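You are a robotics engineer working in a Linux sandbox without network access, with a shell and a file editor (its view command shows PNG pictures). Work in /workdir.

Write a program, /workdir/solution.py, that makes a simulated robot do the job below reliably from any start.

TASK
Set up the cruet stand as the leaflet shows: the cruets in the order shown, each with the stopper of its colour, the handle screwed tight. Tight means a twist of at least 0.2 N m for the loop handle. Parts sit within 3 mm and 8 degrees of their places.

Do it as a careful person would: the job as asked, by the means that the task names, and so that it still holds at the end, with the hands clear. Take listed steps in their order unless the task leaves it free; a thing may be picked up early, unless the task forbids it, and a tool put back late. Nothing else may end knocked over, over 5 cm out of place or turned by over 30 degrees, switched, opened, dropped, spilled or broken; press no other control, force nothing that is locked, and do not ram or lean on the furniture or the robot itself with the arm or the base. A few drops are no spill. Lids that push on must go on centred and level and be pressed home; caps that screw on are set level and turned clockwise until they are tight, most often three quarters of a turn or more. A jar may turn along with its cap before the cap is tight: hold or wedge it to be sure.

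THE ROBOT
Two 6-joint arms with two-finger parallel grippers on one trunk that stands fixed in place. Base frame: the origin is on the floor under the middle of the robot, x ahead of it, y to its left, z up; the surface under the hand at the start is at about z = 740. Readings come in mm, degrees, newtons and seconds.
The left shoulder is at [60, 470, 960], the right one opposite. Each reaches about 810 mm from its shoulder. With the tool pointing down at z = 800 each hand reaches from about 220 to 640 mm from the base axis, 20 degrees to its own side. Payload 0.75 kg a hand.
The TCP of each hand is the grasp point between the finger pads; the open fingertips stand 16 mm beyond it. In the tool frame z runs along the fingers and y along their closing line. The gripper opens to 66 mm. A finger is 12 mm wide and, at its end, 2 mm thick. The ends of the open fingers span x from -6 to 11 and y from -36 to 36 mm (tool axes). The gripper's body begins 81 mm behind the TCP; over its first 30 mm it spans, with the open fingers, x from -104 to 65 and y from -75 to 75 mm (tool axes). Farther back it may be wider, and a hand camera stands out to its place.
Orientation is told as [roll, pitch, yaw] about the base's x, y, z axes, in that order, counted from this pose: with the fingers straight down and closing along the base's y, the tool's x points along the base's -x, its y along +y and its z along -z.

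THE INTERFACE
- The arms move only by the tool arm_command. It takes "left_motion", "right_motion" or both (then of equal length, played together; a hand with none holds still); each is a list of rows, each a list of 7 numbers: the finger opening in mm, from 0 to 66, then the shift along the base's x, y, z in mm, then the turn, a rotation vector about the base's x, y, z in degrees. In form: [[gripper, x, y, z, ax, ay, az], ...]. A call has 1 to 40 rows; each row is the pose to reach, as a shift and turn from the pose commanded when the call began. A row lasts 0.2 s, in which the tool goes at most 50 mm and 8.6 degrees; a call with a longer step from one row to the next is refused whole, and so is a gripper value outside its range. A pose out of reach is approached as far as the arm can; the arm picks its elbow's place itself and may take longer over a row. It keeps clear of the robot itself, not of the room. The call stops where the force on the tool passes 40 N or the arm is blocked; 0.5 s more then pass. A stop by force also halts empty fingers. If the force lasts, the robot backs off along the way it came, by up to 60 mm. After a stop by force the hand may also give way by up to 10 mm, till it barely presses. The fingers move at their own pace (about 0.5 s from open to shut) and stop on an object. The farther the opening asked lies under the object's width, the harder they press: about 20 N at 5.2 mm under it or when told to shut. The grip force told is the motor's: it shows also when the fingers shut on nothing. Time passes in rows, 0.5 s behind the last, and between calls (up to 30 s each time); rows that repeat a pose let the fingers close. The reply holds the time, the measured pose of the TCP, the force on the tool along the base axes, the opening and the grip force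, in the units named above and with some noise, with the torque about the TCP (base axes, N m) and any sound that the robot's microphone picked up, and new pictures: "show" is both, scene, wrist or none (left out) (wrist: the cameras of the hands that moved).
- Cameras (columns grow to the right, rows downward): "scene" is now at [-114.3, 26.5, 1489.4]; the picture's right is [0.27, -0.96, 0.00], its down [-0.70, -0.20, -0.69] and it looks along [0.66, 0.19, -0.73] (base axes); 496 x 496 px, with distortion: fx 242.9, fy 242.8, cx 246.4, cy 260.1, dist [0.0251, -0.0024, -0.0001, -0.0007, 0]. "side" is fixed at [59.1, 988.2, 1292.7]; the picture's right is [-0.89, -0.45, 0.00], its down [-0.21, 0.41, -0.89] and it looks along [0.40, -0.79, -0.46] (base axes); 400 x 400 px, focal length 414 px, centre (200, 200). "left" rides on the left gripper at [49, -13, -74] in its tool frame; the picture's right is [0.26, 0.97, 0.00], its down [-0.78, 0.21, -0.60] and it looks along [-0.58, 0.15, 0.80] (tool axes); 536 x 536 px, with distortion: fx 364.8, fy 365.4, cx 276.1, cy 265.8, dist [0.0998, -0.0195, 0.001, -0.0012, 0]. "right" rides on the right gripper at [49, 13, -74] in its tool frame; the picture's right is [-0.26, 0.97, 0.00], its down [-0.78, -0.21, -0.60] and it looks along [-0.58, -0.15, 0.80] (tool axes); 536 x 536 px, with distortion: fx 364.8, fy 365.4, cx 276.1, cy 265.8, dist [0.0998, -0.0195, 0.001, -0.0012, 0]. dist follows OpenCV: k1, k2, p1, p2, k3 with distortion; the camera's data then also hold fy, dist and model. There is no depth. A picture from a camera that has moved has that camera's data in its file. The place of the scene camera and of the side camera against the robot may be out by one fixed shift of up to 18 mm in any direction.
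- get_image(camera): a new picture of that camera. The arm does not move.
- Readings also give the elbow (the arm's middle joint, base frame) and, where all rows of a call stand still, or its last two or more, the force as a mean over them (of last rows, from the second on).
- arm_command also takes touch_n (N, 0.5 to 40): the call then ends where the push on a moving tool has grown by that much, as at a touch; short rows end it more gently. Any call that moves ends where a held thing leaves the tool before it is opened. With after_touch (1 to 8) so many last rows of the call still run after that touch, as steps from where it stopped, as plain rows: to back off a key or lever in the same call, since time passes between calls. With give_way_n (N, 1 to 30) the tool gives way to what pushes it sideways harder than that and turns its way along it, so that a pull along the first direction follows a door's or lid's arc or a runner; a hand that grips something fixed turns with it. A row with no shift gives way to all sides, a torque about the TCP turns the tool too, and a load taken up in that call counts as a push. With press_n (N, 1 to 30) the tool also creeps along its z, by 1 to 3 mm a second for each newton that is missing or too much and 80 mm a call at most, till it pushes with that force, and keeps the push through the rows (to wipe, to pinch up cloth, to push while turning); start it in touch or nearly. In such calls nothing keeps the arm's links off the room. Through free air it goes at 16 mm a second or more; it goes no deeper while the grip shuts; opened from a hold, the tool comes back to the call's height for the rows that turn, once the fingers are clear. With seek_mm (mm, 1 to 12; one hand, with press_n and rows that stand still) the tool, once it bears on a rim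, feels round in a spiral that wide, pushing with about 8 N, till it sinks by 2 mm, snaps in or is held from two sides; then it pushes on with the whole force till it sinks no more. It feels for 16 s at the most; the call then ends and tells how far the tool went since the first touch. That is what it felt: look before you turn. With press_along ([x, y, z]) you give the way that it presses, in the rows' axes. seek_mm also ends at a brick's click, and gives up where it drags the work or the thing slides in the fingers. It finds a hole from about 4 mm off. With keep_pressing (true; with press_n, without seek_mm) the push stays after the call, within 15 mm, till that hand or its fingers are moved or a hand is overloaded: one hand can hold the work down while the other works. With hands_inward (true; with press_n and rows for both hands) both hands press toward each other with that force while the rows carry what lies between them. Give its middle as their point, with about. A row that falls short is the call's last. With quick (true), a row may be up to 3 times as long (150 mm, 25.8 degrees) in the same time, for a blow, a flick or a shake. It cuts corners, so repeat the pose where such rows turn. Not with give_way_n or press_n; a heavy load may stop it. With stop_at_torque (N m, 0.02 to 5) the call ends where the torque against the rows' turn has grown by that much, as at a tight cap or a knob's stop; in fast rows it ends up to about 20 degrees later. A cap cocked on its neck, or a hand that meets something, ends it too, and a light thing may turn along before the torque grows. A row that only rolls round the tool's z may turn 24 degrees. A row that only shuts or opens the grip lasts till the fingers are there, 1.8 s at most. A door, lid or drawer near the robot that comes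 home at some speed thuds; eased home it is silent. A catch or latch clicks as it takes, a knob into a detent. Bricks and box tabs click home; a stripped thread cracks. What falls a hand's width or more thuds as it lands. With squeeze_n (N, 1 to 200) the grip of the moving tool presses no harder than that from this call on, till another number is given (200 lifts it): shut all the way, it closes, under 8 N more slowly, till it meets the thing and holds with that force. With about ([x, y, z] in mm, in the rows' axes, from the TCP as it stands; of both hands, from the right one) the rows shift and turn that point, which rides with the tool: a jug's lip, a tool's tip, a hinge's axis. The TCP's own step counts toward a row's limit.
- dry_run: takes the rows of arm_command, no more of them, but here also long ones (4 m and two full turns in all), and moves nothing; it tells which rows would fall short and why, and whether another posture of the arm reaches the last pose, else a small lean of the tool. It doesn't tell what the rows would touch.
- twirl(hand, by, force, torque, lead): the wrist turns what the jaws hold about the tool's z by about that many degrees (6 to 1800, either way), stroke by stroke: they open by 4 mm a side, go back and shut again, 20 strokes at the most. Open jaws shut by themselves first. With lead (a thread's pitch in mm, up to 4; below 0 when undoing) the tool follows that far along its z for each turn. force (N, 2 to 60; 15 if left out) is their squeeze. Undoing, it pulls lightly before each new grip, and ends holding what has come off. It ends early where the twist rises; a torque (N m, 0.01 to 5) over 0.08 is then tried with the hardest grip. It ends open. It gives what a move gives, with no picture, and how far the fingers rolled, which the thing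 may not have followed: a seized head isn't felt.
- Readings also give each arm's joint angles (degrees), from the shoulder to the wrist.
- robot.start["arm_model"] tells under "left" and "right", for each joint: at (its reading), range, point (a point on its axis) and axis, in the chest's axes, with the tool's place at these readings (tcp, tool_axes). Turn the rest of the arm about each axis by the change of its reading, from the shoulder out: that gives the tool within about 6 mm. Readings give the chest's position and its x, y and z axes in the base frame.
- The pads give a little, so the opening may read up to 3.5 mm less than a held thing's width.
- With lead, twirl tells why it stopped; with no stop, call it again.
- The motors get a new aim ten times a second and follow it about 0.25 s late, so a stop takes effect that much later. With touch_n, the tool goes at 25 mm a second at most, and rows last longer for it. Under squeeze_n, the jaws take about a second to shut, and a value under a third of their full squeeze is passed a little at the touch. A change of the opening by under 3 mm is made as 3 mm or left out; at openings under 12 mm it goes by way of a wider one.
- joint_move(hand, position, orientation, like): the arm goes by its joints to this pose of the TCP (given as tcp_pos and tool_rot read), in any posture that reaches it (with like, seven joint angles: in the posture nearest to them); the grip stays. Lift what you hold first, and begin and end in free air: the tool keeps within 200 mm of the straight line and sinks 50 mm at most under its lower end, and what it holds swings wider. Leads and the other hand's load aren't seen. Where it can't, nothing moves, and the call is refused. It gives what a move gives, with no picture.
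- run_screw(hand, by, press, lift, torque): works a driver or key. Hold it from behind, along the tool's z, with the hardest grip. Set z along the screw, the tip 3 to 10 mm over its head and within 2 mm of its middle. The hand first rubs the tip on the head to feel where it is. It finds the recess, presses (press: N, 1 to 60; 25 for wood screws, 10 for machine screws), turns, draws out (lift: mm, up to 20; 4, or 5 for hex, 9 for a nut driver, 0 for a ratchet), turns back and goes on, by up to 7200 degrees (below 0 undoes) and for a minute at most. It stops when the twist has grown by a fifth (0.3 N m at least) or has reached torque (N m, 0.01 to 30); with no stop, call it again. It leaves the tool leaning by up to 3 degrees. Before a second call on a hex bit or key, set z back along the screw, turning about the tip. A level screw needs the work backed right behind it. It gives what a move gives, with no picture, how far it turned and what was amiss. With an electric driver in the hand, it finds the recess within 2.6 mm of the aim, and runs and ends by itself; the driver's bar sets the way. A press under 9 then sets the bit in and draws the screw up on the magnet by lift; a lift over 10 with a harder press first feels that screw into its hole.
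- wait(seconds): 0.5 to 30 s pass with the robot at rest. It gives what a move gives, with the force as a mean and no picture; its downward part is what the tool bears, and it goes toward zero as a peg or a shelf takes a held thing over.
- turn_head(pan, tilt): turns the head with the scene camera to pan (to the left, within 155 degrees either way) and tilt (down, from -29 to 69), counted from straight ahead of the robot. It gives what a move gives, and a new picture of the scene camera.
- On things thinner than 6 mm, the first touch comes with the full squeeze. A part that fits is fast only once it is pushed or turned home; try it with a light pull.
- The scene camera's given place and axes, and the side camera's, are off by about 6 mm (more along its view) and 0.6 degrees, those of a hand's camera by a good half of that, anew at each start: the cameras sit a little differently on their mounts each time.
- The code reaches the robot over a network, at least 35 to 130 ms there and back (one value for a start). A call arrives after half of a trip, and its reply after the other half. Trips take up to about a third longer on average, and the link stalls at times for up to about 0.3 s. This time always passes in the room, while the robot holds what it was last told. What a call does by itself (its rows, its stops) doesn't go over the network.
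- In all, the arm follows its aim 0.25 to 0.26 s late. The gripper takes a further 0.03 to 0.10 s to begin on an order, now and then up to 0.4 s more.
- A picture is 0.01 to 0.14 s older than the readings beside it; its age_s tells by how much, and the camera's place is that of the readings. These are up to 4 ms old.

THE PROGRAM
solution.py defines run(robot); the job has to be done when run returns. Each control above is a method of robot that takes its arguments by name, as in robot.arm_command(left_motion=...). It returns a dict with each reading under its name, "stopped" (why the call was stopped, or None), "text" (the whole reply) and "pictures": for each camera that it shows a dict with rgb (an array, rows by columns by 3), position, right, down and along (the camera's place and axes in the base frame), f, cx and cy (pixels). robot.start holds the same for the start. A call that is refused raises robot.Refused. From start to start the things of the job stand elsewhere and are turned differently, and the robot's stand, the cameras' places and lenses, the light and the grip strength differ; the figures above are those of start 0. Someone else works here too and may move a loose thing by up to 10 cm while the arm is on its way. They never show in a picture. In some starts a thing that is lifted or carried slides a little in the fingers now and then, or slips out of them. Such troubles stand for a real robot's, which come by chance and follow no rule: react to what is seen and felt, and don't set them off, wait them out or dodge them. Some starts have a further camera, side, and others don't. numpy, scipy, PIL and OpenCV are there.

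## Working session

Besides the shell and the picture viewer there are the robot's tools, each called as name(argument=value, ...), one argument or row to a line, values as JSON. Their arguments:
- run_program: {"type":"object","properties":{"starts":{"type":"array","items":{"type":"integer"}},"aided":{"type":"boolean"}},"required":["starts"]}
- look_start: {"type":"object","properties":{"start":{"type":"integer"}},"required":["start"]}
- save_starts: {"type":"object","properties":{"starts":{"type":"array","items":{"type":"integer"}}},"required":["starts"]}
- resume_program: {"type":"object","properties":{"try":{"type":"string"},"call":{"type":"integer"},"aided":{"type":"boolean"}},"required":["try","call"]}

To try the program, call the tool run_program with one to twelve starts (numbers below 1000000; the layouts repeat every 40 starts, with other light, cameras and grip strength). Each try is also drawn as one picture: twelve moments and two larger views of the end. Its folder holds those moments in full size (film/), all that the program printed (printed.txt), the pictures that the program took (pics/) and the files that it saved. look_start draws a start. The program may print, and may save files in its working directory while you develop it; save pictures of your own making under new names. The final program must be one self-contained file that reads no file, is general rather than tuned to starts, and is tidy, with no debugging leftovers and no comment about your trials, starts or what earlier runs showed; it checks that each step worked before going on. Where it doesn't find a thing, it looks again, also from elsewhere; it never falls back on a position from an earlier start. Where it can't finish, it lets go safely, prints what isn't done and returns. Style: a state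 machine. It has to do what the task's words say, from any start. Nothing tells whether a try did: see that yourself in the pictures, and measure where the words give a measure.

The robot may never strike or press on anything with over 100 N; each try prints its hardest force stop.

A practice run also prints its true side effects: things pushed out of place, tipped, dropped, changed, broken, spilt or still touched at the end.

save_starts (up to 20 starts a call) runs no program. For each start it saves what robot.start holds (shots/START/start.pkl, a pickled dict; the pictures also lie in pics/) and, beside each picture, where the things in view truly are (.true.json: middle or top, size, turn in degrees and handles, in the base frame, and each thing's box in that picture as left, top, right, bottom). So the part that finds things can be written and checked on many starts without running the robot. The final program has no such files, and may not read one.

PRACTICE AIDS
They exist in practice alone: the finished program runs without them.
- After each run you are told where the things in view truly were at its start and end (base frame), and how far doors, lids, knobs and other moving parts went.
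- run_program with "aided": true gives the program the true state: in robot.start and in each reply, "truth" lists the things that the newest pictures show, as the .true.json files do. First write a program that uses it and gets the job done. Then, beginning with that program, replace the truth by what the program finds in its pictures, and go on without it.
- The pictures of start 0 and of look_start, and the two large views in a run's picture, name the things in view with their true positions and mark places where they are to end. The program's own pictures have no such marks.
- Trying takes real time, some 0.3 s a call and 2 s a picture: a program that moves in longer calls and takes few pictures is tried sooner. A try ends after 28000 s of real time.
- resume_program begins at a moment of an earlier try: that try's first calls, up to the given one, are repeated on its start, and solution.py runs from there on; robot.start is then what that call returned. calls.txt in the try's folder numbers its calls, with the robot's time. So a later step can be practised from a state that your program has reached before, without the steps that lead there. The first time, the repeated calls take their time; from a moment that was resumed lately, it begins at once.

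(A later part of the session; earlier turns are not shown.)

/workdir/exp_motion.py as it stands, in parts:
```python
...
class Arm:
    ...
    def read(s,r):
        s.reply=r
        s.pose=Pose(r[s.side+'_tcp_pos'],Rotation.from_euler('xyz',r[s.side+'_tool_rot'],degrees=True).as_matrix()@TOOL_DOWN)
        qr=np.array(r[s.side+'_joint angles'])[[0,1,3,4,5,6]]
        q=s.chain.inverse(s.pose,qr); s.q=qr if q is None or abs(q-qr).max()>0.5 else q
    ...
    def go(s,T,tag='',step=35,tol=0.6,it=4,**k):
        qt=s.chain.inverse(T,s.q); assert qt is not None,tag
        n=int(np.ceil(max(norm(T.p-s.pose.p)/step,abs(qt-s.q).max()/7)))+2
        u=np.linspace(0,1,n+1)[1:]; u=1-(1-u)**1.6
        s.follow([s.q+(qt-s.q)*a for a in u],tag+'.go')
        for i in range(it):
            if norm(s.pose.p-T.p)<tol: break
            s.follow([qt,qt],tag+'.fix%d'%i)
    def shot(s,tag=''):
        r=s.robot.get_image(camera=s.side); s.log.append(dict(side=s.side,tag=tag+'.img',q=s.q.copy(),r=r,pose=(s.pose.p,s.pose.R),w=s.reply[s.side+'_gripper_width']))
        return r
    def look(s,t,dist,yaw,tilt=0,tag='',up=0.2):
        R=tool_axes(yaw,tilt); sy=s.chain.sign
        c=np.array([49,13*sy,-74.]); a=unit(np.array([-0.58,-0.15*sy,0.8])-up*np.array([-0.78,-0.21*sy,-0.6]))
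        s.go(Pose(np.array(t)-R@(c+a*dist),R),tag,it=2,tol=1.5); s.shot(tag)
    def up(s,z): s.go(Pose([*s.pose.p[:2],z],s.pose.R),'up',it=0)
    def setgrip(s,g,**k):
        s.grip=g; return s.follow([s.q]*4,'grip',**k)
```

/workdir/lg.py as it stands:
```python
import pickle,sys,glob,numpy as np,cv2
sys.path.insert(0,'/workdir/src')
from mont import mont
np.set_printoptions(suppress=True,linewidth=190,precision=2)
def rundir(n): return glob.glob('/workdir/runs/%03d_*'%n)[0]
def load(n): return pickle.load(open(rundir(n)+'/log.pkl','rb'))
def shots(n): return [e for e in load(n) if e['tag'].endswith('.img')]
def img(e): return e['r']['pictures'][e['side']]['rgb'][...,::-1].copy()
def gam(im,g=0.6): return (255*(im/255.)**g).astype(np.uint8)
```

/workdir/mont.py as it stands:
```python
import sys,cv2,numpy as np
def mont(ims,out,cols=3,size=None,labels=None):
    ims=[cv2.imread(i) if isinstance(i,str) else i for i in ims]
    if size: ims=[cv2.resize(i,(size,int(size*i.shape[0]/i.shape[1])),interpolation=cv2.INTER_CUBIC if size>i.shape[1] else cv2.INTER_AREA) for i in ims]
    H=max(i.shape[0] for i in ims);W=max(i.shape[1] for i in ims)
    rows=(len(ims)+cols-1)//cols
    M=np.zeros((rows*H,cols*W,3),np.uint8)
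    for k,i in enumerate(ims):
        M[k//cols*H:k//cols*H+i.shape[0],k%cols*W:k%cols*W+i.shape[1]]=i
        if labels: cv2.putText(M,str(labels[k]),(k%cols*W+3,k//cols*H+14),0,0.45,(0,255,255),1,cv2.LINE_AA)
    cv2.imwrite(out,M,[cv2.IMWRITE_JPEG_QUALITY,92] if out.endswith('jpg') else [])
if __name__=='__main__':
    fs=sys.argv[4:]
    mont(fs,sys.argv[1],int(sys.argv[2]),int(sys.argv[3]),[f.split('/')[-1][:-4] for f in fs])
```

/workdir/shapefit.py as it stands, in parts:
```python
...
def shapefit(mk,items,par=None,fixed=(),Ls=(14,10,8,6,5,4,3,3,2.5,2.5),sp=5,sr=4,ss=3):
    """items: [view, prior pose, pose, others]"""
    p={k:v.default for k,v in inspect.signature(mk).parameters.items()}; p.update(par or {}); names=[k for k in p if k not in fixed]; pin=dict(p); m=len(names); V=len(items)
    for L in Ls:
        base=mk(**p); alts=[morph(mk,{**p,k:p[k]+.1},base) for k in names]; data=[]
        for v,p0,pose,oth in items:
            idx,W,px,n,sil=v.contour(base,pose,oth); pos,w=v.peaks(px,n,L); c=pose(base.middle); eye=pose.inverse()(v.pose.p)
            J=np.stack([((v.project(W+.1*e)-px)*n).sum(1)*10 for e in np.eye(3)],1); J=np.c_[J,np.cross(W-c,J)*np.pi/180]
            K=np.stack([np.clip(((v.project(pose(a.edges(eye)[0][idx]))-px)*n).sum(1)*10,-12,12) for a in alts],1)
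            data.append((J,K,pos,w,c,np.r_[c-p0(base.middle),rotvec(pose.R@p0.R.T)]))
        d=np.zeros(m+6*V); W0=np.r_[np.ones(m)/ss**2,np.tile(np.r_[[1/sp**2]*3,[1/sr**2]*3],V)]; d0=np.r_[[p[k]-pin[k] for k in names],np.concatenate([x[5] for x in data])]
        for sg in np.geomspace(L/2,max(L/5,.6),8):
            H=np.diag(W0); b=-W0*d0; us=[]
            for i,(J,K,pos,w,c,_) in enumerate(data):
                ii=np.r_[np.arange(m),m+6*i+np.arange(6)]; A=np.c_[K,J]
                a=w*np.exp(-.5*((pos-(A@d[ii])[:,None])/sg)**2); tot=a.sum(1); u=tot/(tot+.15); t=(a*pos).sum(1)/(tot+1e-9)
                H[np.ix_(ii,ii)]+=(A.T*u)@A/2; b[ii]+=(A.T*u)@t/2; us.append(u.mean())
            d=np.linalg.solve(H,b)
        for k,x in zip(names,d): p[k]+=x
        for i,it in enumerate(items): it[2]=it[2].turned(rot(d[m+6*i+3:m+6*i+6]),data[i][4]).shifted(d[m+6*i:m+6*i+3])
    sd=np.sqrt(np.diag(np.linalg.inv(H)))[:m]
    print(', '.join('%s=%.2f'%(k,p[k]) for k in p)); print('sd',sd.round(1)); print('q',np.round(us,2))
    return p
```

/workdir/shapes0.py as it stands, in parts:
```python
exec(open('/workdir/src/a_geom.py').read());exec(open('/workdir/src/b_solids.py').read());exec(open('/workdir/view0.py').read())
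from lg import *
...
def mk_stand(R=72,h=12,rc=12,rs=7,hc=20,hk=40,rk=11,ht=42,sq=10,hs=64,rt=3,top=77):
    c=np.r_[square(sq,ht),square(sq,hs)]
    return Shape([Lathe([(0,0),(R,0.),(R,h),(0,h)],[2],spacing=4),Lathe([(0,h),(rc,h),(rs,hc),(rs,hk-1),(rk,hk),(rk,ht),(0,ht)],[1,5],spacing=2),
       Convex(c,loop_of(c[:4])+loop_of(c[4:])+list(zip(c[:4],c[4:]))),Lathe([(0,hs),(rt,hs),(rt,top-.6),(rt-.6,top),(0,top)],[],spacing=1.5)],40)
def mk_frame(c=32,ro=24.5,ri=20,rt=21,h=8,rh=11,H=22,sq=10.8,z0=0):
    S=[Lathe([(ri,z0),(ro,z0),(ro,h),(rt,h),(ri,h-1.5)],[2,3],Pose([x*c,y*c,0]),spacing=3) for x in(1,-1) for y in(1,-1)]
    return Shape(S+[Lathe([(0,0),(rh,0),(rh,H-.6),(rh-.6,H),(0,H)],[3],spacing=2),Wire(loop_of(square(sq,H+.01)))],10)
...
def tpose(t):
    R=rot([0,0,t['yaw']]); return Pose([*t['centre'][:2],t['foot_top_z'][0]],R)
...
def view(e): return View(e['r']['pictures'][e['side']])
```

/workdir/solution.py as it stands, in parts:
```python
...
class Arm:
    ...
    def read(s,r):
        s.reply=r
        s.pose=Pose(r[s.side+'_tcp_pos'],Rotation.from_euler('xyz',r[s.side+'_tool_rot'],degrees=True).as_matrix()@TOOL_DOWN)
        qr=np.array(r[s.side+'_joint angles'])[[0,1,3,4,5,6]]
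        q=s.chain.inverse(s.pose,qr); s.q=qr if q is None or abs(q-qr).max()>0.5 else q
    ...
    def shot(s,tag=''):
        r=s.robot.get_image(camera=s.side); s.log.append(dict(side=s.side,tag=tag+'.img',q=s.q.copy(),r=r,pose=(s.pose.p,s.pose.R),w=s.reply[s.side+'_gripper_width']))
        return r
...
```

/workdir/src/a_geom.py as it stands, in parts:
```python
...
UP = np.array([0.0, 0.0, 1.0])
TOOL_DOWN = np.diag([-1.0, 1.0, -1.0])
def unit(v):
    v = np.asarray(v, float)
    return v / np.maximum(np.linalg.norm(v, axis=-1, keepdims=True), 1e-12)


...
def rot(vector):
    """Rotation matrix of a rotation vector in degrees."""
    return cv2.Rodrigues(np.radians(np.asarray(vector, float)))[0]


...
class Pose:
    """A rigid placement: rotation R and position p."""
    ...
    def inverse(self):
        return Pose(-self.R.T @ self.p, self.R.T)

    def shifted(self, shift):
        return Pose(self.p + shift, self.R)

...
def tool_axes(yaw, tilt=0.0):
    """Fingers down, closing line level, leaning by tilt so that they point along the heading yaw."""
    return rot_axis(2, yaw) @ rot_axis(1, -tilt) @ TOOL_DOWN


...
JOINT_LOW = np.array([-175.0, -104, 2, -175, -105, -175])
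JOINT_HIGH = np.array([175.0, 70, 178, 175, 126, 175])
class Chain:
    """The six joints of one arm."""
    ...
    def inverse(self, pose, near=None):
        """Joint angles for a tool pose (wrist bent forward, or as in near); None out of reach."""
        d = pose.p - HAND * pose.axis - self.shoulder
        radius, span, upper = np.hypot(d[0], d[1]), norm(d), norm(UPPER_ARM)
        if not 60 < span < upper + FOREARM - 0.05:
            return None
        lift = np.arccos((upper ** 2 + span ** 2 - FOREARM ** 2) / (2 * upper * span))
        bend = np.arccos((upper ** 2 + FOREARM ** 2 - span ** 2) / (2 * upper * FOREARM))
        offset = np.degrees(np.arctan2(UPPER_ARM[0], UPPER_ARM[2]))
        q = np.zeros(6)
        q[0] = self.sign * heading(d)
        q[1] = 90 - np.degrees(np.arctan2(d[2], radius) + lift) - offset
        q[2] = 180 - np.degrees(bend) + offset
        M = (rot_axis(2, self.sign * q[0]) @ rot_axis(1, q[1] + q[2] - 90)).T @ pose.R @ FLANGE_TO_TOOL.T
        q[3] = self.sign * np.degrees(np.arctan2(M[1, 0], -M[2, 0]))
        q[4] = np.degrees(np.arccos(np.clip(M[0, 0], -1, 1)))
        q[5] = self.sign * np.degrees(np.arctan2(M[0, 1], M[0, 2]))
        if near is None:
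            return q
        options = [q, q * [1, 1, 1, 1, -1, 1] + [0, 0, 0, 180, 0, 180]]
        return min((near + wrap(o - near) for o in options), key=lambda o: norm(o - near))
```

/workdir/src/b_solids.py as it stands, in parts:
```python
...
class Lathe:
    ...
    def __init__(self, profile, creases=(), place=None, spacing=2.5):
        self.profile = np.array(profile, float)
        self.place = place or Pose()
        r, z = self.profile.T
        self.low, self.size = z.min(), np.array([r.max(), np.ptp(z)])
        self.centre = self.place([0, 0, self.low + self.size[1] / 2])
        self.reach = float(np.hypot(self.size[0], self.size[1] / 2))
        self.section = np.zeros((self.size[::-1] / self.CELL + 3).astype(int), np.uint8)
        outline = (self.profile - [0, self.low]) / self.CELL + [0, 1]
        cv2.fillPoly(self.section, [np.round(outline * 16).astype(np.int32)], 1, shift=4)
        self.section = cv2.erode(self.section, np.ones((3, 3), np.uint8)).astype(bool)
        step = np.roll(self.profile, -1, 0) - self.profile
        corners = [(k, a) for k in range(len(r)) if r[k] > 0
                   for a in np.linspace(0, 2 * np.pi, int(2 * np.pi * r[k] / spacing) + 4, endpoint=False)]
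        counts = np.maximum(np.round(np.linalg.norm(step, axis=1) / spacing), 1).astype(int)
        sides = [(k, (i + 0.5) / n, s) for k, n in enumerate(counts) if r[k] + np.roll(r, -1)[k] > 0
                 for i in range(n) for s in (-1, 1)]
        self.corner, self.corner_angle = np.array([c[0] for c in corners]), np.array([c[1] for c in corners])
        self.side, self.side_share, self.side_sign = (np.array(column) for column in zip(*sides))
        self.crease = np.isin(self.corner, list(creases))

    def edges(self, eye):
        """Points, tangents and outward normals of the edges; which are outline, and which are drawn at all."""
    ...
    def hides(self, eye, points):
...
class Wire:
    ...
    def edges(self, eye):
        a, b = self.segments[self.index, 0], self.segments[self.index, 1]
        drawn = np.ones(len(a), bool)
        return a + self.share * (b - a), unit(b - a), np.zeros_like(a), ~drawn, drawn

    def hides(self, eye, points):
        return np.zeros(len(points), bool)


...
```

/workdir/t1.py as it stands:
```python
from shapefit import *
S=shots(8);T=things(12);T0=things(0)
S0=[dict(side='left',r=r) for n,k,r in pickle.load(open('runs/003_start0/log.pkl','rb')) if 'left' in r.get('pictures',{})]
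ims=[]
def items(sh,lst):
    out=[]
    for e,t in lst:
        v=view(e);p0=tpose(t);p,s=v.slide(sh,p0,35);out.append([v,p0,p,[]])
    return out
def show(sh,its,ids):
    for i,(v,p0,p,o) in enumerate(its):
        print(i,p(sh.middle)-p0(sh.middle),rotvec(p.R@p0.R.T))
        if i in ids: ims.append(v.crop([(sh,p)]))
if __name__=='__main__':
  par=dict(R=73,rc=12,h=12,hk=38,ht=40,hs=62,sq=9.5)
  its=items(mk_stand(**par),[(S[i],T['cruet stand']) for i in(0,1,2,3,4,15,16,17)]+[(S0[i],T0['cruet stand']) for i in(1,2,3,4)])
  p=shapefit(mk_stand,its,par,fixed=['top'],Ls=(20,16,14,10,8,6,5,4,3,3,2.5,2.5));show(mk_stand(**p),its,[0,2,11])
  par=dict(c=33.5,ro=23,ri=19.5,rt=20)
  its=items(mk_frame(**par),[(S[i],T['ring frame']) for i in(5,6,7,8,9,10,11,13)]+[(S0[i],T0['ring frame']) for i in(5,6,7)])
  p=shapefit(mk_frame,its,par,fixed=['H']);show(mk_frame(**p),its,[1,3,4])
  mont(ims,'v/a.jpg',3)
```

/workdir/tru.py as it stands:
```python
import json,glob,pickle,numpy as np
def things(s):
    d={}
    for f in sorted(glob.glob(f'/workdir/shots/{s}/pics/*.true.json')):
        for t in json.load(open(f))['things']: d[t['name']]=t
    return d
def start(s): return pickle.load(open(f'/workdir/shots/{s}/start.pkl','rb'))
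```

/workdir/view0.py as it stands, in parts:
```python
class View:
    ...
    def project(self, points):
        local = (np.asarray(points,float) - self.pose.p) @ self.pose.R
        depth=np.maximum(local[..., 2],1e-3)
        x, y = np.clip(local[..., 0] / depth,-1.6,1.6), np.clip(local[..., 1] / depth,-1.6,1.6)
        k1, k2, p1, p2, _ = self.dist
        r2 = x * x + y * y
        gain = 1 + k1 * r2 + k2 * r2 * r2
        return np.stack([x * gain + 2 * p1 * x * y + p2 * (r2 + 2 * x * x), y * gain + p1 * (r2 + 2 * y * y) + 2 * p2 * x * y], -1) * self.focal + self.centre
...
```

View /workdir/v/a.jpg

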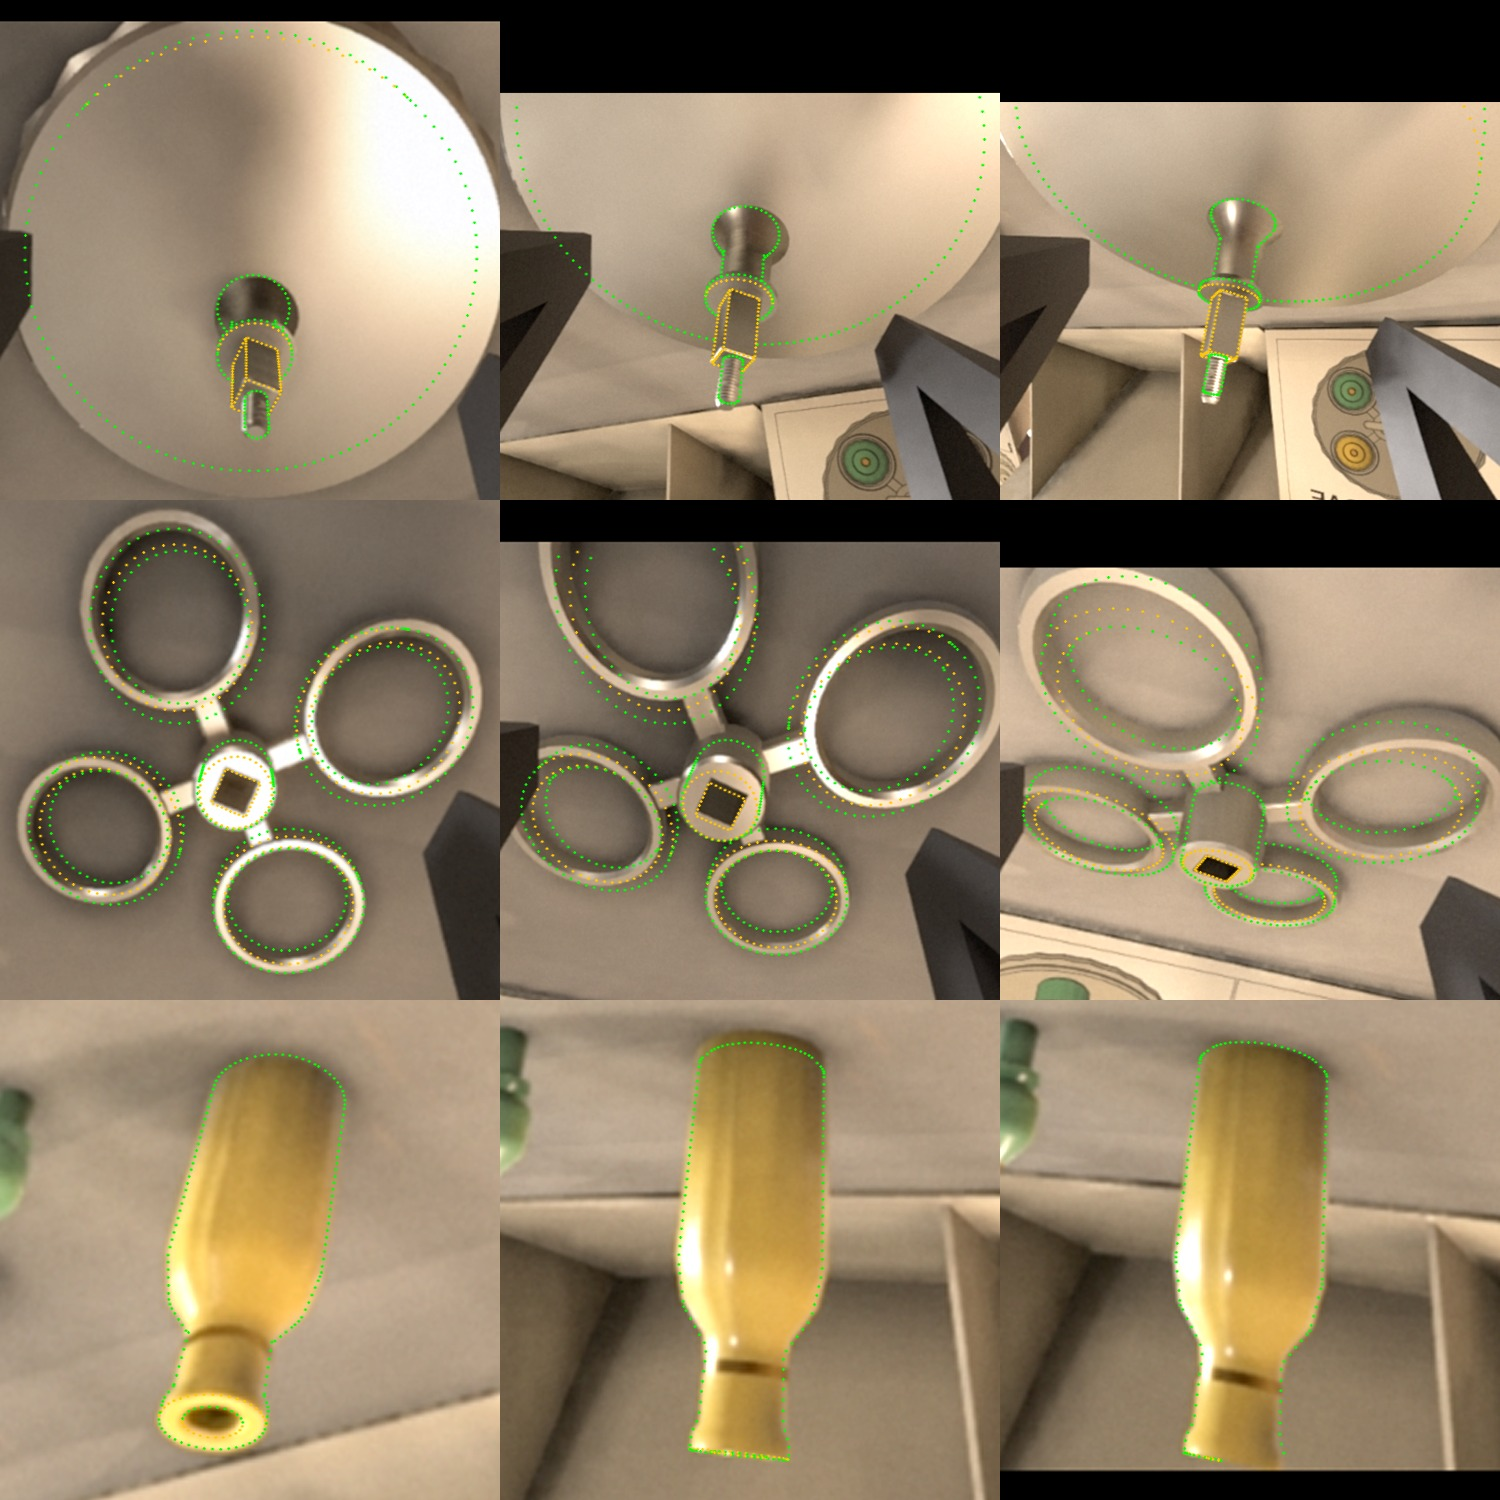

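```bash
cd /workdir; sed -i 's/for v,p0,pose,oth in items:$/for v,p0,pose,oth in items:\n            if len(v.contour(base,pose,oth)[0])==0: print("empty",len(data),L,p,pose.p)/' shapefit.py; python3 t1.py 2>&1 | head -3 | cut -c1-600
```

```text
empty 9 16 {'R': np.float64(83.85701837022653), 'h': np.float64(7.192587886669581), 'rc': np.float64(14.3309237744772), 'rs': np.float64(8.237665886743303), 'hc': np.float64(5.413042667425634), 'hk': np.float64(34.40283236865364), 'rk': np.float64(11.385588610415667), 'ht': np.float64(35.44824676655864), 'sq': np.float64(10.420129874875336), 'hs': np.float64(61.18617129516533), 'rt': np.float64(1.1891291653670355), 'top': 77} [314.7  267.19 722.87]
Traceback (most recent call last):
  File "/workdir/t1.py", line 17, in <module>
```

```bash
cd /workdir; python3 - <<'E'
import re
s=open('t1.py').read()
s=s.replace("par=dict(R=73,rc=12,h=12,hk=38,ht=40,hs=62,sq=9.5)","par=dict(R=72,rc=12,h=15,hc=22,rs=6.5,rk=10,hk=42,ht=44,hs=65,sq=9)").replace("Ls=(20,16,14,10,8,6,5,4,3,3,2.5,2.5)","Ls=(10,8,8,6,6,5,4,3,3,2.5,2.5),ss=1").replace("par=dict(c=33.5,ro=23,ri=19.5,rt=20)","par=dict(c=33.5,ro=22.5,ri=19,rt=20,rh=10,sq=9.8)").replace("fixed=['H'])","fixed=['H'],ss=1,Ls=(10,8,8,6,6,5,4,3,3,2.5,2.5))")
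open('t1.py','w').write(s)
E
python3 t1.py
```

```text
empty 9 8 {'R': np.float64(74.76153447056338), 'h': np.float64(13.906555162313623), 'rc': np.float64(12.841664931166457), 'rs': np.float64(7.66838278795694), 'hc': np.float64(19.66774560380568), 'hk': np.float64(41.59202726326585), 'rk': np.float64(11.531155761790716), 'ht': np.float64(42.01285542932539), 'sq': np.float64(9.80884762825767), 'hs': np.float64(64.50332390895551), 'rt': np.float64(2.2738323084969623), 'top': 77} [308.58 266.37 738.63]Traceback (most recent call last):
  File "/workdir/t1.py", line 17, in <module>
    p=shapefit(mk_stand,its,par,fixed=['top'],Ls=(10,8,8,6,6,5,4,3,3,2.5,2.5),ss=1);show(mk_stand(**p),its,[0,2,11])
  File "/workdir/shapefit.py", line 16, in shapefit
    idx,W,px,n,sil=v.contour(base,pose,oth); pos,w=v.peaks(px,n,L); c=pose(base.middle); eye=pose.inverse()(v.pose.p)
                                                   ~~~~~~~^^^^^^^^
  File "<string>", line 54, in peaks
  File "<string>", line 26, in sample
ValueError: cannot reshape array of size 0 into shape (0,newaxis,2)
```

```bash
cd /workdir; python3 - <<'E'
from t1 import *
sh=mk_stand(R=74.76,h=13.9,rc=12.8,rs=7.67,hc=19.67,hk=41.59,rk=11.53,ht=42.01,sq=9.8,hs=64.5,rt=2.27)
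v=view(S0[2]);p=tpose(T0['cruet stand']);eye=p.inverse()(v.pose.p);print(eye)
P=sh.edges(eye)[0]
for s in sh.solids: print(s.hides(eye,P).mean())
E
```

```text
[ 43.93  29.29 196.4 ]
1.0
0.15718157181571815
0.13956639566395665
0.06775067750677506
```

```bash
cd /workdir; sed -i 's|self.CELL + 3).astype|self.CELL + 4).astype|' src/b_solids.py; python3 t1.py
```

```text
R=74.25, h=15.75, rc=13.30, rs=8.23, hc=22.10, hk=42.62, rk=11.37, ht=42.63, sq=9.65, hs=63.99, rt=2.94, top=77.00
sd [0.2 0.2 0.1 0.1 0.3 0.1 0.1 0.1 0.1 0.1 0. ]
q [0.76 0.71 0.72 0.73 0.67 0.6  0.59 0.61 0.74 0.72 0.75 0.73]
0 [-6.38  3.57  6.21] [ 0.31 -0.12  0.42]
1 [-9.67  4.68  2.74] [ 0.22 -0.09 -0.21]
2 [-11.01   2.76  -0.94] [ 0.17 -0.01 -1.75]
3 [-11.86  -0.59  -0.48] [ 0.15 -0.08  1.52]
4 [-9.32  7.49 -1.82] [0.29 0.2  0.39]
5 [-5.42  0.74  3.17] [-0.68 -0.52 -0.43]
6 [-7.83 -7.16  4.43] [-1.42 -3.59 -2.91]
7 [0.3  1.45 4.15] [-0.06 -0.39 -0.4 ]
8 [-2.24 -5.83 -3.86] [-2.06  0.66  3.1 ]
9 [-0.49 -4.36 -1.83] [-1.94  0.24  2.68]
10 [-4.69  0.96 -3.29] [-2.13  1.34  1.07]
11 [-3.1  -6.87 -4.47] [-2.16  0.34  2.17]
c=34.12, ro=22.71, ri=22.75, rt=22.70, h=6.59, rh=12.08, H=22.00, sq=10.54, z0=6.27
sd [0.2 0.1 0.1 0.1 0.1 0.1 0.1 0.1]
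q [0.58 0.55 0.54 0.49 0.54 0.53 0.67 0.55 0.58 0.5  0.63]
0 [-4.3   1.52  0.01] [-0.65 -4.56 -0.38]
1 [-5.95  0.04  2.99] [-1.05  1.74  1.42]
2 [-5.05 -0.32  5.44] [-0.3  -3.62 -0.2 ]
3 [-4.97 -1.44 -0.03] [ 2.06 -3.87  0.76]
4 [-5.78 -4.86 -1.03] [ 0.19 -0.98  0.25]
5 [-3.07 -7.64 -0.88] [ 0.01 -0.64 -1.35]
6 [ 8.71  1.11 -3.26] [-0.24 -0.15  0.73]
7 [-5.46 -1.54  7.55] [-1.3   1.26 -3.62]
8 [ 4.94 -3.63 -6.57] [-1.92 -5.31  2.29]
9 [ 3.93  0.78 -1.87] [-3.48  0.09  0.51]
10 [ 9.54  2.26 -1.16] [-5.04 -1.42  2.62]
```

```bash
cd /workdir; python3 - <<'E'
from t1 import *
def ortho(v,org,ex,ey,half,res=.1,grid=5):
    a=np.arange(-half,half,res); P=np.array(org)+a[None,:,None]*np.array(ex)-a[:,None,None]*np.array(ey)
    im=cv2.remap(v.rgb[...,::-1].copy(),v.project(P).astype(np.float32),None,cv2.INTER_CUBIC).astype(float); im=(np.clip(im/np.percentile(im,98),0,1)**.8*255).astype(np.uint8)
    for x in np.arange(-half,half,grid):
        for y in np.arange(-half,half,grid): cv2.circle(im,(int((x+half)/res),int((y+half)/res)),2 if x==0 or y==0 else 1,(0,0,255) if x%10==0 and y%10==0 else(0,255,0),-1)
    return im
import inspect
open('ortho.py','w').write('from shapefit import *\n'+'''def ortho(v,org,ex,ey,half,res=.1,grid=5):
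    a=np.arange(-half,half,res); P=np.array(org)+a[None,:,None]*np.array(ex)-a[:,None,None]*np.array(ey)
    im=cv2.remap(v.rgb[...,::-1].copy(),v.project(P).astype(np.float32),None,cv2.INTER_CUBIC).astype(float); im=(np.clip(im/np.percentile(im,98),0,1)**.8*255).astype(np.uint8)
    for x in np.arange(-half,half,grid):
        for y in np.arange(-half,half,grid): cv2.circle(im,(int((x+half)/res),int((y+half)/res)),2 if x==0 or y==0 else 1,(0,0,255) if x%10==0 and y%10==0 else(0,255,0),-1)
    return im
''')
p=tpose(T['ring frame']).shifted([-5,0,3])
ims=[ortho(view(S[7]),p([0,0,8]),p.R[:,0],p.R[:,1],70,.2)]
sh=mk_stand(R=74.25, h=15.75, rc=13.30, rs=8.23, hc=22.10, hk=42.62, rk=11.37, ht=42.63, sq=9.65, hs=63.99, rt=2.94, top=77.00)
v=view(S[2]);p=tpose(T['cruet stand']).shifted([-11,2.76,-.94]); p,_=v.fit(sh,p); d=unit((v.pose.p-p.p)*[1,1,0])
ims.append(ortho(v,p([0,0,40]),np.cross(UP,d),UP,45,90/700))
mont(ims,'v/a.jpg',2)
E
```

```text
(no output)
```

View /workdir/v/a.jpg

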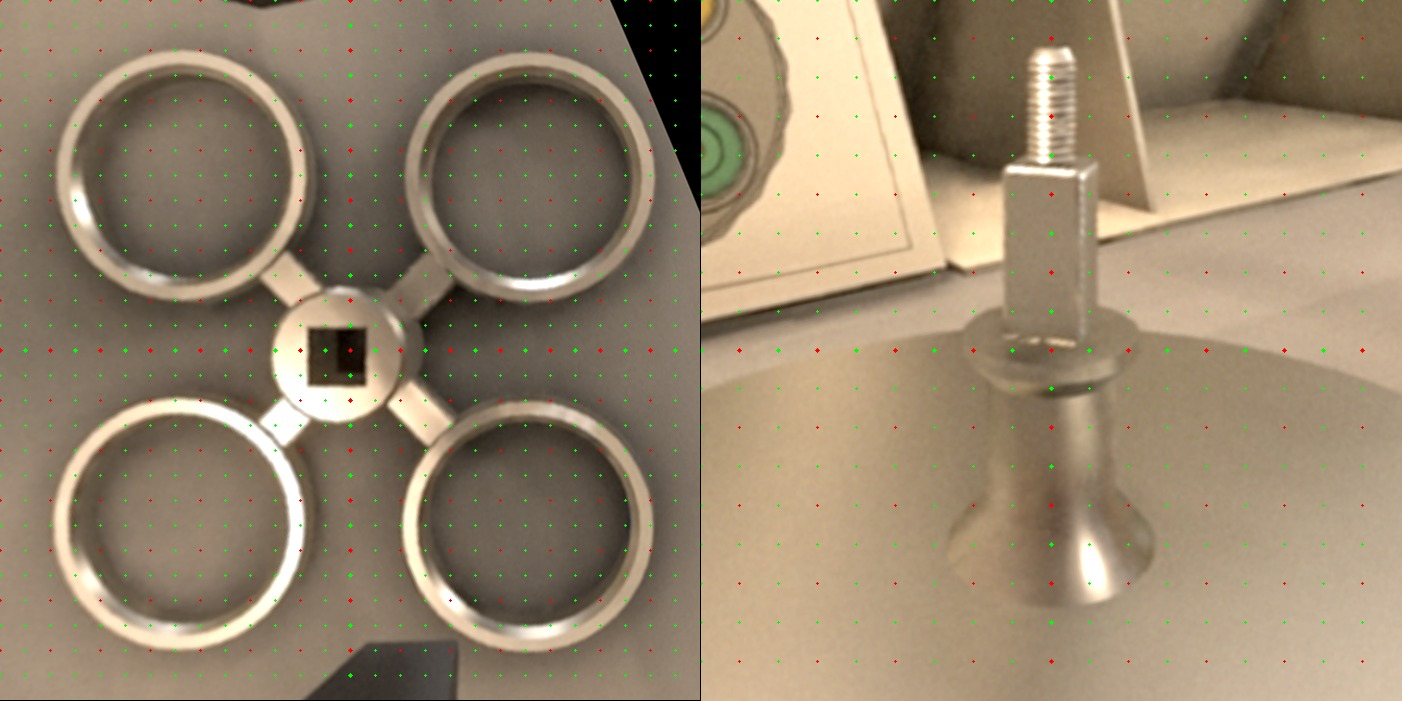

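```bash
cd /workdir; cat src/a_geom.py exp_motion.py > solution.py; cat >> solution.py <<'E'
def run(robot):
    log=[]; L=Arm(robot,'left',log); Rr=Arm(robot,'right',log)
    def tr(n):
        for e in log[::-1]+[dict(r=robot.start)]:
            for t in e['r'].get('truth',[]):
                if t['name']==n: return np.array(t['centre'])
    try:
        Rr.go(Pose([300,-400,1000],tool_axes(0)),it=0)
        for yaw,tilt,d in((-40,0,260),(-40,-15,170),(-40,10,150),(-40,30,160),(-40,50,170),(-80,50,170)):
            L.look(tr('pink cruet')+[0,0,10],d,yaw,tilt,'pink cruet',up=.1)
        L.up(950)
        for yaw,tilt,d in((-20,0,260),(-20,-10,135),(-20,5,110),(-20,20,120),(-20,40,130),(-50,45,135)):
            L.look(tr('yellow stopper')+[0,0,5],d,yaw,tilt,'yellow stopper',up=.12)
        L.up(1000)
        L.go(Pose([330,540,830],tool_axes(0,-15)),it=0)
        for g in(66,50,38,21,10,0):
            L.setgrip(g); L.shot('fingers')
        L.setgrip(66); L.up(1050)
        for p,R in(([350,-10,1050],tool_axes(45,70)),):
            Rr.go(Pose([300,-90,1080],tool_axes(70,40)),it=0)
        Rr.setgrip(66)
        for yaw in(-130,-90,-50,-10):
            L.go(Pose([340,70,1090],tool_axes(yaw,0)),it=1); Rr.shot('other'); log[-1]['L']=(L.pose.p,L.pose.R)
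    finally: pickle.dump(log,open('log.pkl','wb'))
E
python3 -c "
from tru import *
for n,t in things(29).items(): print(n,t['centre'],t['yaw'],t['tilt'])" | head -11
cat > t2.py <<'E'
from t1 import *
par=dict(R=73,h=12,rc=13,rs=8,hc=20,hk=38.5,rk=11.3,ht=40,hs=62,sq=10)
its=items(mk_stand(**par),[(S[i],T['cruet stand']) for i in(0,1,2,3,4,15,16,17)]+[(S0[i],T0['cruet stand']) for i in(1,2,3,4)])
for it in its: it[2]=it[0].fit(mk_stand(**par),it[2],sp=(6,6,6),sr=(4,4,4),Ls=(12,8,5,3))[0]
p=shapefit(mk_stand,its,par,fixed=['top','h'],Ls=(4,3,3,2.5,2.5),ss=.7);show(mk_stand(**p),its,[0,2,11])
par=dict(c=33.2,ro=24,ri=19.7,rt=21,rh=12,sq=10.6,h=10)
its=items(mk_frame(**par),[(S[i],T['ring frame']) for i in(6,7,8,9,10,13)]+[(S0[i],T0['ring frame']) for i in(5,6)])
for it in its: it[2]=it[0].fit(mk_frame(**par),it[2],sp=(6,6,6),sr=(4,4,4),Ls=(10,8,5,3))[0]
p=shapefit(mk_frame,its,par,fixed=['H','c','z0'],ss=.5,Ls=(3,3,2.5,2.5));show(mk_frame(**p),its,[1,2,4])
mont(ims,'v/a.jpg',3)
E
python3 t2.py
```

```text
cruet stand [483.0, 226.0, 778.0] 32.0 0
ring frame [435.0, 435.0, 751.0] -85.0 0
pink cruet [322.0, 175.0, 785.0] 61.0 0
pink stopper [347.0, 110.0, 759.0] 145.0 0
green cruet [524.0, 40.0, 785.0] -179.0 0
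green stopper [293.0, 87.0, 759.0] 139.0 0
yellow cruet [408.0, 82.0, 785.0] 171.0 0
yellow stopper [306.0, -201.0, 759.0] -143.0 0
blue cruet [508.0, -21.0, 785.0] -9.0 0
blue stopper [463.0, -197.0, 759.0] -126.0 0
loop handle [304.0, 231.0, 749.0] -114.0 96
R=75.97, h=12.00, rc=13.58, rs=8.38, hc=18.98, hk=39.35, rk=11.64, ht=39.50, sq=9.90, hs=61.81, rt=2.89, top=77.00
sd [0.2 0.1 0.1 0.4 0.1 0.  0.1 0.1 0.1 0. ]
q [0.76 0.71 0.59 0.73 0.51 0.63 0.58 0.61 0.77 0.74 0.74 0.74]
0 [-4.89  2.77  5.84] [ 0.16 -0.21  0.81]
1 [-7.91  3.26  4.09] [ 0.34 -0.04 -0.5 ]
2 [-6.73 -0.9   0.07] [ 0.09 -0.14 -2.34]
3 [-9.1  -1.58  1.73] [ 0.14 -0.1   1.58]
4 [-5.25 -3.15 -1.97] [ 0.29  0.11 -6.27]
5 [-1.38 -4.71  4.49] [-0.69 -0.55 -0.4 ]
6 [-5.98 -8.62  5.33] [-0.37 -1.37 -2.54]
7 [7.52 0.99 1.32] [-0.29 -0.66 -0.57]
8 [-0.45 -5.38 -5.8 ] [-2.07  0.5   3.22]
9 [ 0.66 -4.07 -2.36] [-1.96  0.15  2.64]
10 [-2.19  1.31 -2.65] [-2.09  1.33  0.83]
11 [-3.02 -7.05 -5.17] [-2.06 -0.07 -4.11]
c=33.20, ro=23.66, ri=20.86, rt=21.16, h=8.42, rh=11.71, H=22.00, sq=10.30, z0=0.00
sd [0.  0.  0.  0.1 0.  0.1]
q [0.69 0.7  0.67 0.41 0.41 0.59 0.7  0.68]
0 [-8.2   0.23 10.73] [ 0.3   0.26 -0.32]
1 [-7.65 -0.19 11.18] [ 0.29  0.24 -0.3 ]
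2 [-10.99  -1.47   9.01] [ 0.24  0.26 -0.51]
3 [-7.17 -3.79 -2.16] [-0.05 -0.19 -0.5 ]
4 [-2.   -7.05 -3.62] [ 0.6   0.76 -0.82]
5 [-9.23 -1.68  8.14] [-0.02  0.09 -0.84]
6 [ 3.35 -4.03 -0.86] [-1.71 -0.93  2.08]
7 [2.34 0.55 1.42] [-1.5  -0.96  2.47]
```

run_program(
  starts=[29],
  aided=true,
)

```text
start 29: the program crashed; ended at 26 s after 22 calls; force stops 0; side effects: none; picture: runs/009_start29/film.png
truly, at the start (base frame, mm): cruet stand middle [483.0, 226.0, 778.0], turned 32.0 degrees; ring frame middle [435.0, 435.0, 751.0], turned -85.0 degrees; pink cruet middle [322.0, 175.0, 785.0], turned 61.0 degrees; pink stopper middle [347.0, 110.0, 759.0], turned 145.0 degrees; green cruet middle [524.0, 40.0, 785.0], turned -179.0 degrees; green stopper middle [293.0, 87.0, 759.0], turned 139.0 degrees; yellow cruet middle [408.0, 82.0, 785.0], turned 171.0 degrees; yellow stopper middle [306.0, -201.0, 759.0], turned -143.0 degrees; blue cruet middle [508.0, -21.0, 785.0], turned -9.0 degrees; blue stopper middle [463.0, -197.0, 759.0], turned -126.0 degrees; loop handle middle [304.0, 231.0, 749.0], turned -114.0 degrees; drilled stopper block middle [345.0, -25.0, 752.0], turned -90.0 degrees; cruet leaflet middle [724.0, 429.0, 873.0], turned -90.0 degrees; large tree tier middle [450.0, -340.0, 770.0], turned -79.0 degrees; candelabra leaflet middle [726.0, 1.0, 873.0], turned 90.0 degrees
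truly, at the end (base frame, mm): cruet stand middle [483.0, 226.0, 778.0], turned 32.0 degrees; ring frame middle [435.0, 435.0, 751.0], turned -85.0 degrees; pink cruet middle [322.0, 175.0, 785.0], turned 61.0 degrees; pink stopper middle [347.0, 110.0, 759.0], turned 145.0 degrees; green cruet middle [524.0, 40.0, 785.0], turned -179.0 degrees; green stopper middle [293.0, 87.0, 759.0], turned 139.0 degrees; yellow cruet middle [408.0, 82.0, 785.0], turned 171.0 degrees; yellow stopper middle [306.0, -201.0, 759.0], turned -143.0 degrees; blue cruet middle [508.0, -21.0, 785.0], turned -9.0 degrees; blue stopper middle [463.0, -197.0, 759.0], turned -126.0 degrees; loop handle middle [304.0, 231.0, 749.0], turned -114.0 degrees; medium tree tier middle [360.0, -500.0, 769.0], turned -79.0 degrees; large tree tier middle [450.0, -340.0, 770.0], turned -79.0 degrees; pointed tree top middle [510.0, -500.0, 771.0], turned -79.0 degrees; drilled stopper block middle [345.0, -25.0, 752.0], turned -90.0 degrees
Traceback (most recent call last):
  File "solution.py", line 215, in run
    L.look(tr('yellow stopper')+[0,0,5],d,yaw,tilt,'yellow stopper',up=.12)
    ~~~~~~^^^^^^^^^^^^^^^^^^^^^^^^^^^^^^^^^^^^^^^^^^^^^^^^^^^^^^^^^^^^^^^^^
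  File "solution.py", line 199, in look
    s.go(Pose(np.array(t)-R@(c+a*dist),R),tag,it=2,tol=1.5); s.shot(tag)
    ~~~~^^^^^^^^^^^^^^^^^^^^^^^^^^^^^^^^^^^^^^^^^^^^^^^^^^^
  File "solution.py", line 186, in go
    qt=s.chain.inverse(T,s.q); assert qt is not None,tag
                                      ^^^^^^^^^^^^^^
AssertionError: yellow stopper
```

```bash
cd /workdir; cat > mock.py <<'E'
import sys,runpy,os,pickle,numpy as np
sys.path.insert(0,'/workdir/src');sys.path.insert(0,'/workdir')
from a_geom import *
from tru import *
class Refused(Exception): pass
class Mock:
    Refused=Refused
    def __init__(s,n):
        s.start=start(n); s.T=list(things(n).values()); s.start['truth']=s.T; s.st={}; s.n=0; s.pics=0
        for h in('left','right'):
            s.st[h]=[Pose(s.start[h+'_tcp_pos'],TOOL_DOWN),np.array(s.start[h+'_joint angles'])[[0,1,3,4,5,6]],66.]
    def rep(s):
        r=dict(s.start); s.n+=1
        for h,(P,q,g) in s.st.items():
            r[h+'_tcp_pos']=list(P.p); r[h+'_tool_rot']=list(Rotation.from_matrix(P.R@TOOL_DOWN).as_euler('xyz',degrees=True)); r[h+'_joint angles']=list(np.insert(q,2,0)); r[h+'_gripper_width']=g
        return r
    def arm_command(s,left_motion=None,right_motion=None,**k):
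        for h,m in(('left',left_motion),('right',right_motion)):
            if m:
                assert len(m)<=40,len(m); P0=s.st[h][0]
                for row in m:
                    P=Pose(P0.p+row[1:4],rot(row[4:])@P0.R); q=Chain(h).inverse(P,s.st[h][1])
                    if q is None or (q<JOINT_LOW).any() or (q>JOINT_HIGH).any(): print('call',s.n,h,'out of reach',P.p.round(),q if q is None else q.round()); continue
                    s.st[h]=[P,q,row[0]]
        return s.rep()
    def get_image(s,camera): s.pics+=1; return s.rep()
    def __getattr__(s,n): return lambda **k:s.rep()
if __name__=='__main__':
    g=runpy.run_path('/workdir/solution.py'); os.makedirs('/tmp/mock',exist_ok=True); os.chdir('/tmp/mock'); m=Mock(int(sys.argv[1])); g['run'](m); print('ok',m.n,'calls',m.pics,'pics')
E
sed -i "s/yellow stopper/green stopper/g; s/((-40,0,260),(-40,-15,170),(-40,10,150),(-40,30,160),(-40,50,170),(-80,50,170))/((-40,0,260),)/; s/(-20,0,260),(-20,-10,135),(-20,5,110),(-20,20,120),(-20,40,130),(-50,45,135)/(-20,0,260),(-20,-10,135),(-10,5,110),(0,20,120),(0,40,130),(10,45,135)/" solution.py; python3 mock.py 29
```

```text
ok 60 calls 17 pics
```

run_program(
  starts=[29],
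  aided=true,
)

```text
start 29: the program ran to its end; ended at 69 s after 57 calls; force stops 0; side effects: none; picture: runs/010_start29/film.png
truly, at the start (base frame, mm): cruet stand middle [483.0, 226.0, 778.0], turned 32.0 degrees; ring frame middle [435.0, 435.0, 751.0], turned -85.0 degrees; pink cruet middle [322.0, 175.0, 785.0], turned 61.0 degrees; pink stopper middle [347.0, 110.0, 759.0], turned 145.0 degrees; green cruet middle [524.0, 40.0, 785.0], turned -179.0 degrees; green stopper middle [293.0, 87.0, 759.0], turned 139.0 degrees; yellow cruet middle [408.0, 82.0, 785.0], turned 171.0 degrees; yellow stopper middle [306.0, -201.0, 759.0], turned -143.0 degrees; blue cruet middle [508.0, -21.0, 785.0], turned -9.0 degrees; blue stopper middle [463.0, -197.0, 759.0], turned -126.0 degrees; loop handle middle [304.0, 231.0, 749.0], turned -114.0 degrees; drilled stopper block middle [345.0, -25.0, 752.0], turned -90.0 degrees; cruet leaflet middle [724.0, 429.0, 873.0], turned -90.0 degrees; large tree tier middle [450.0, -340.0, 770.0], turned -79.0 degrees; candelabra leaflet middle [726.0, 1.0, 873.0], turned 90.0 degrees
truly, at the end (base frame, mm): cruet stand middle [483.0, 226.0, 778.0], turned 32.0 degrees; ring frame middle [435.0, 435.0, 751.0], turned -85.0 degrees; pink cruet middle [289.0, 224.0, 770.0], turned 20.0 degrees; pink stopper middle [347.0, 110.0, 759.0], turned 145.0 degrees; green cruet middle [524.0, 40.0, 785.0], turned -179.0 degrees; green stopper middle [284.0, 155.0, 750.0], turned 51.0 degrees; yellow cruet middle [408.0, 82.0, 785.0], turned 171.0 degrees; yellow stopper middle [306.0, -201.0, 759.0], turned -143.0 degrees; blue cruet middle [508.0, -21.0, 785.0], turned -9.0 degrees; blue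 stopper middle [463.0, -197.0, 759.0], turned -126.0 degrees; loop handle middle [304.0, 231.0, 749.0], turned -114.0 degrees; drilled stopper block middle [345.0, -25.0, 752.0], turned -90.0 degrees; large tree tier middle [450.0, -340.0, 770.0], turned -79.0 degrees
```

```bash
cd /workdir; python3 -c "
from lg import *
S=shots(9)+shots(10)
mont([gam(img(e)) for e in S],'v/a.jpg',6,300,[str(i)+e['tag'] for i,e in enumerate(S)])
"
```

```text
(no output)
```

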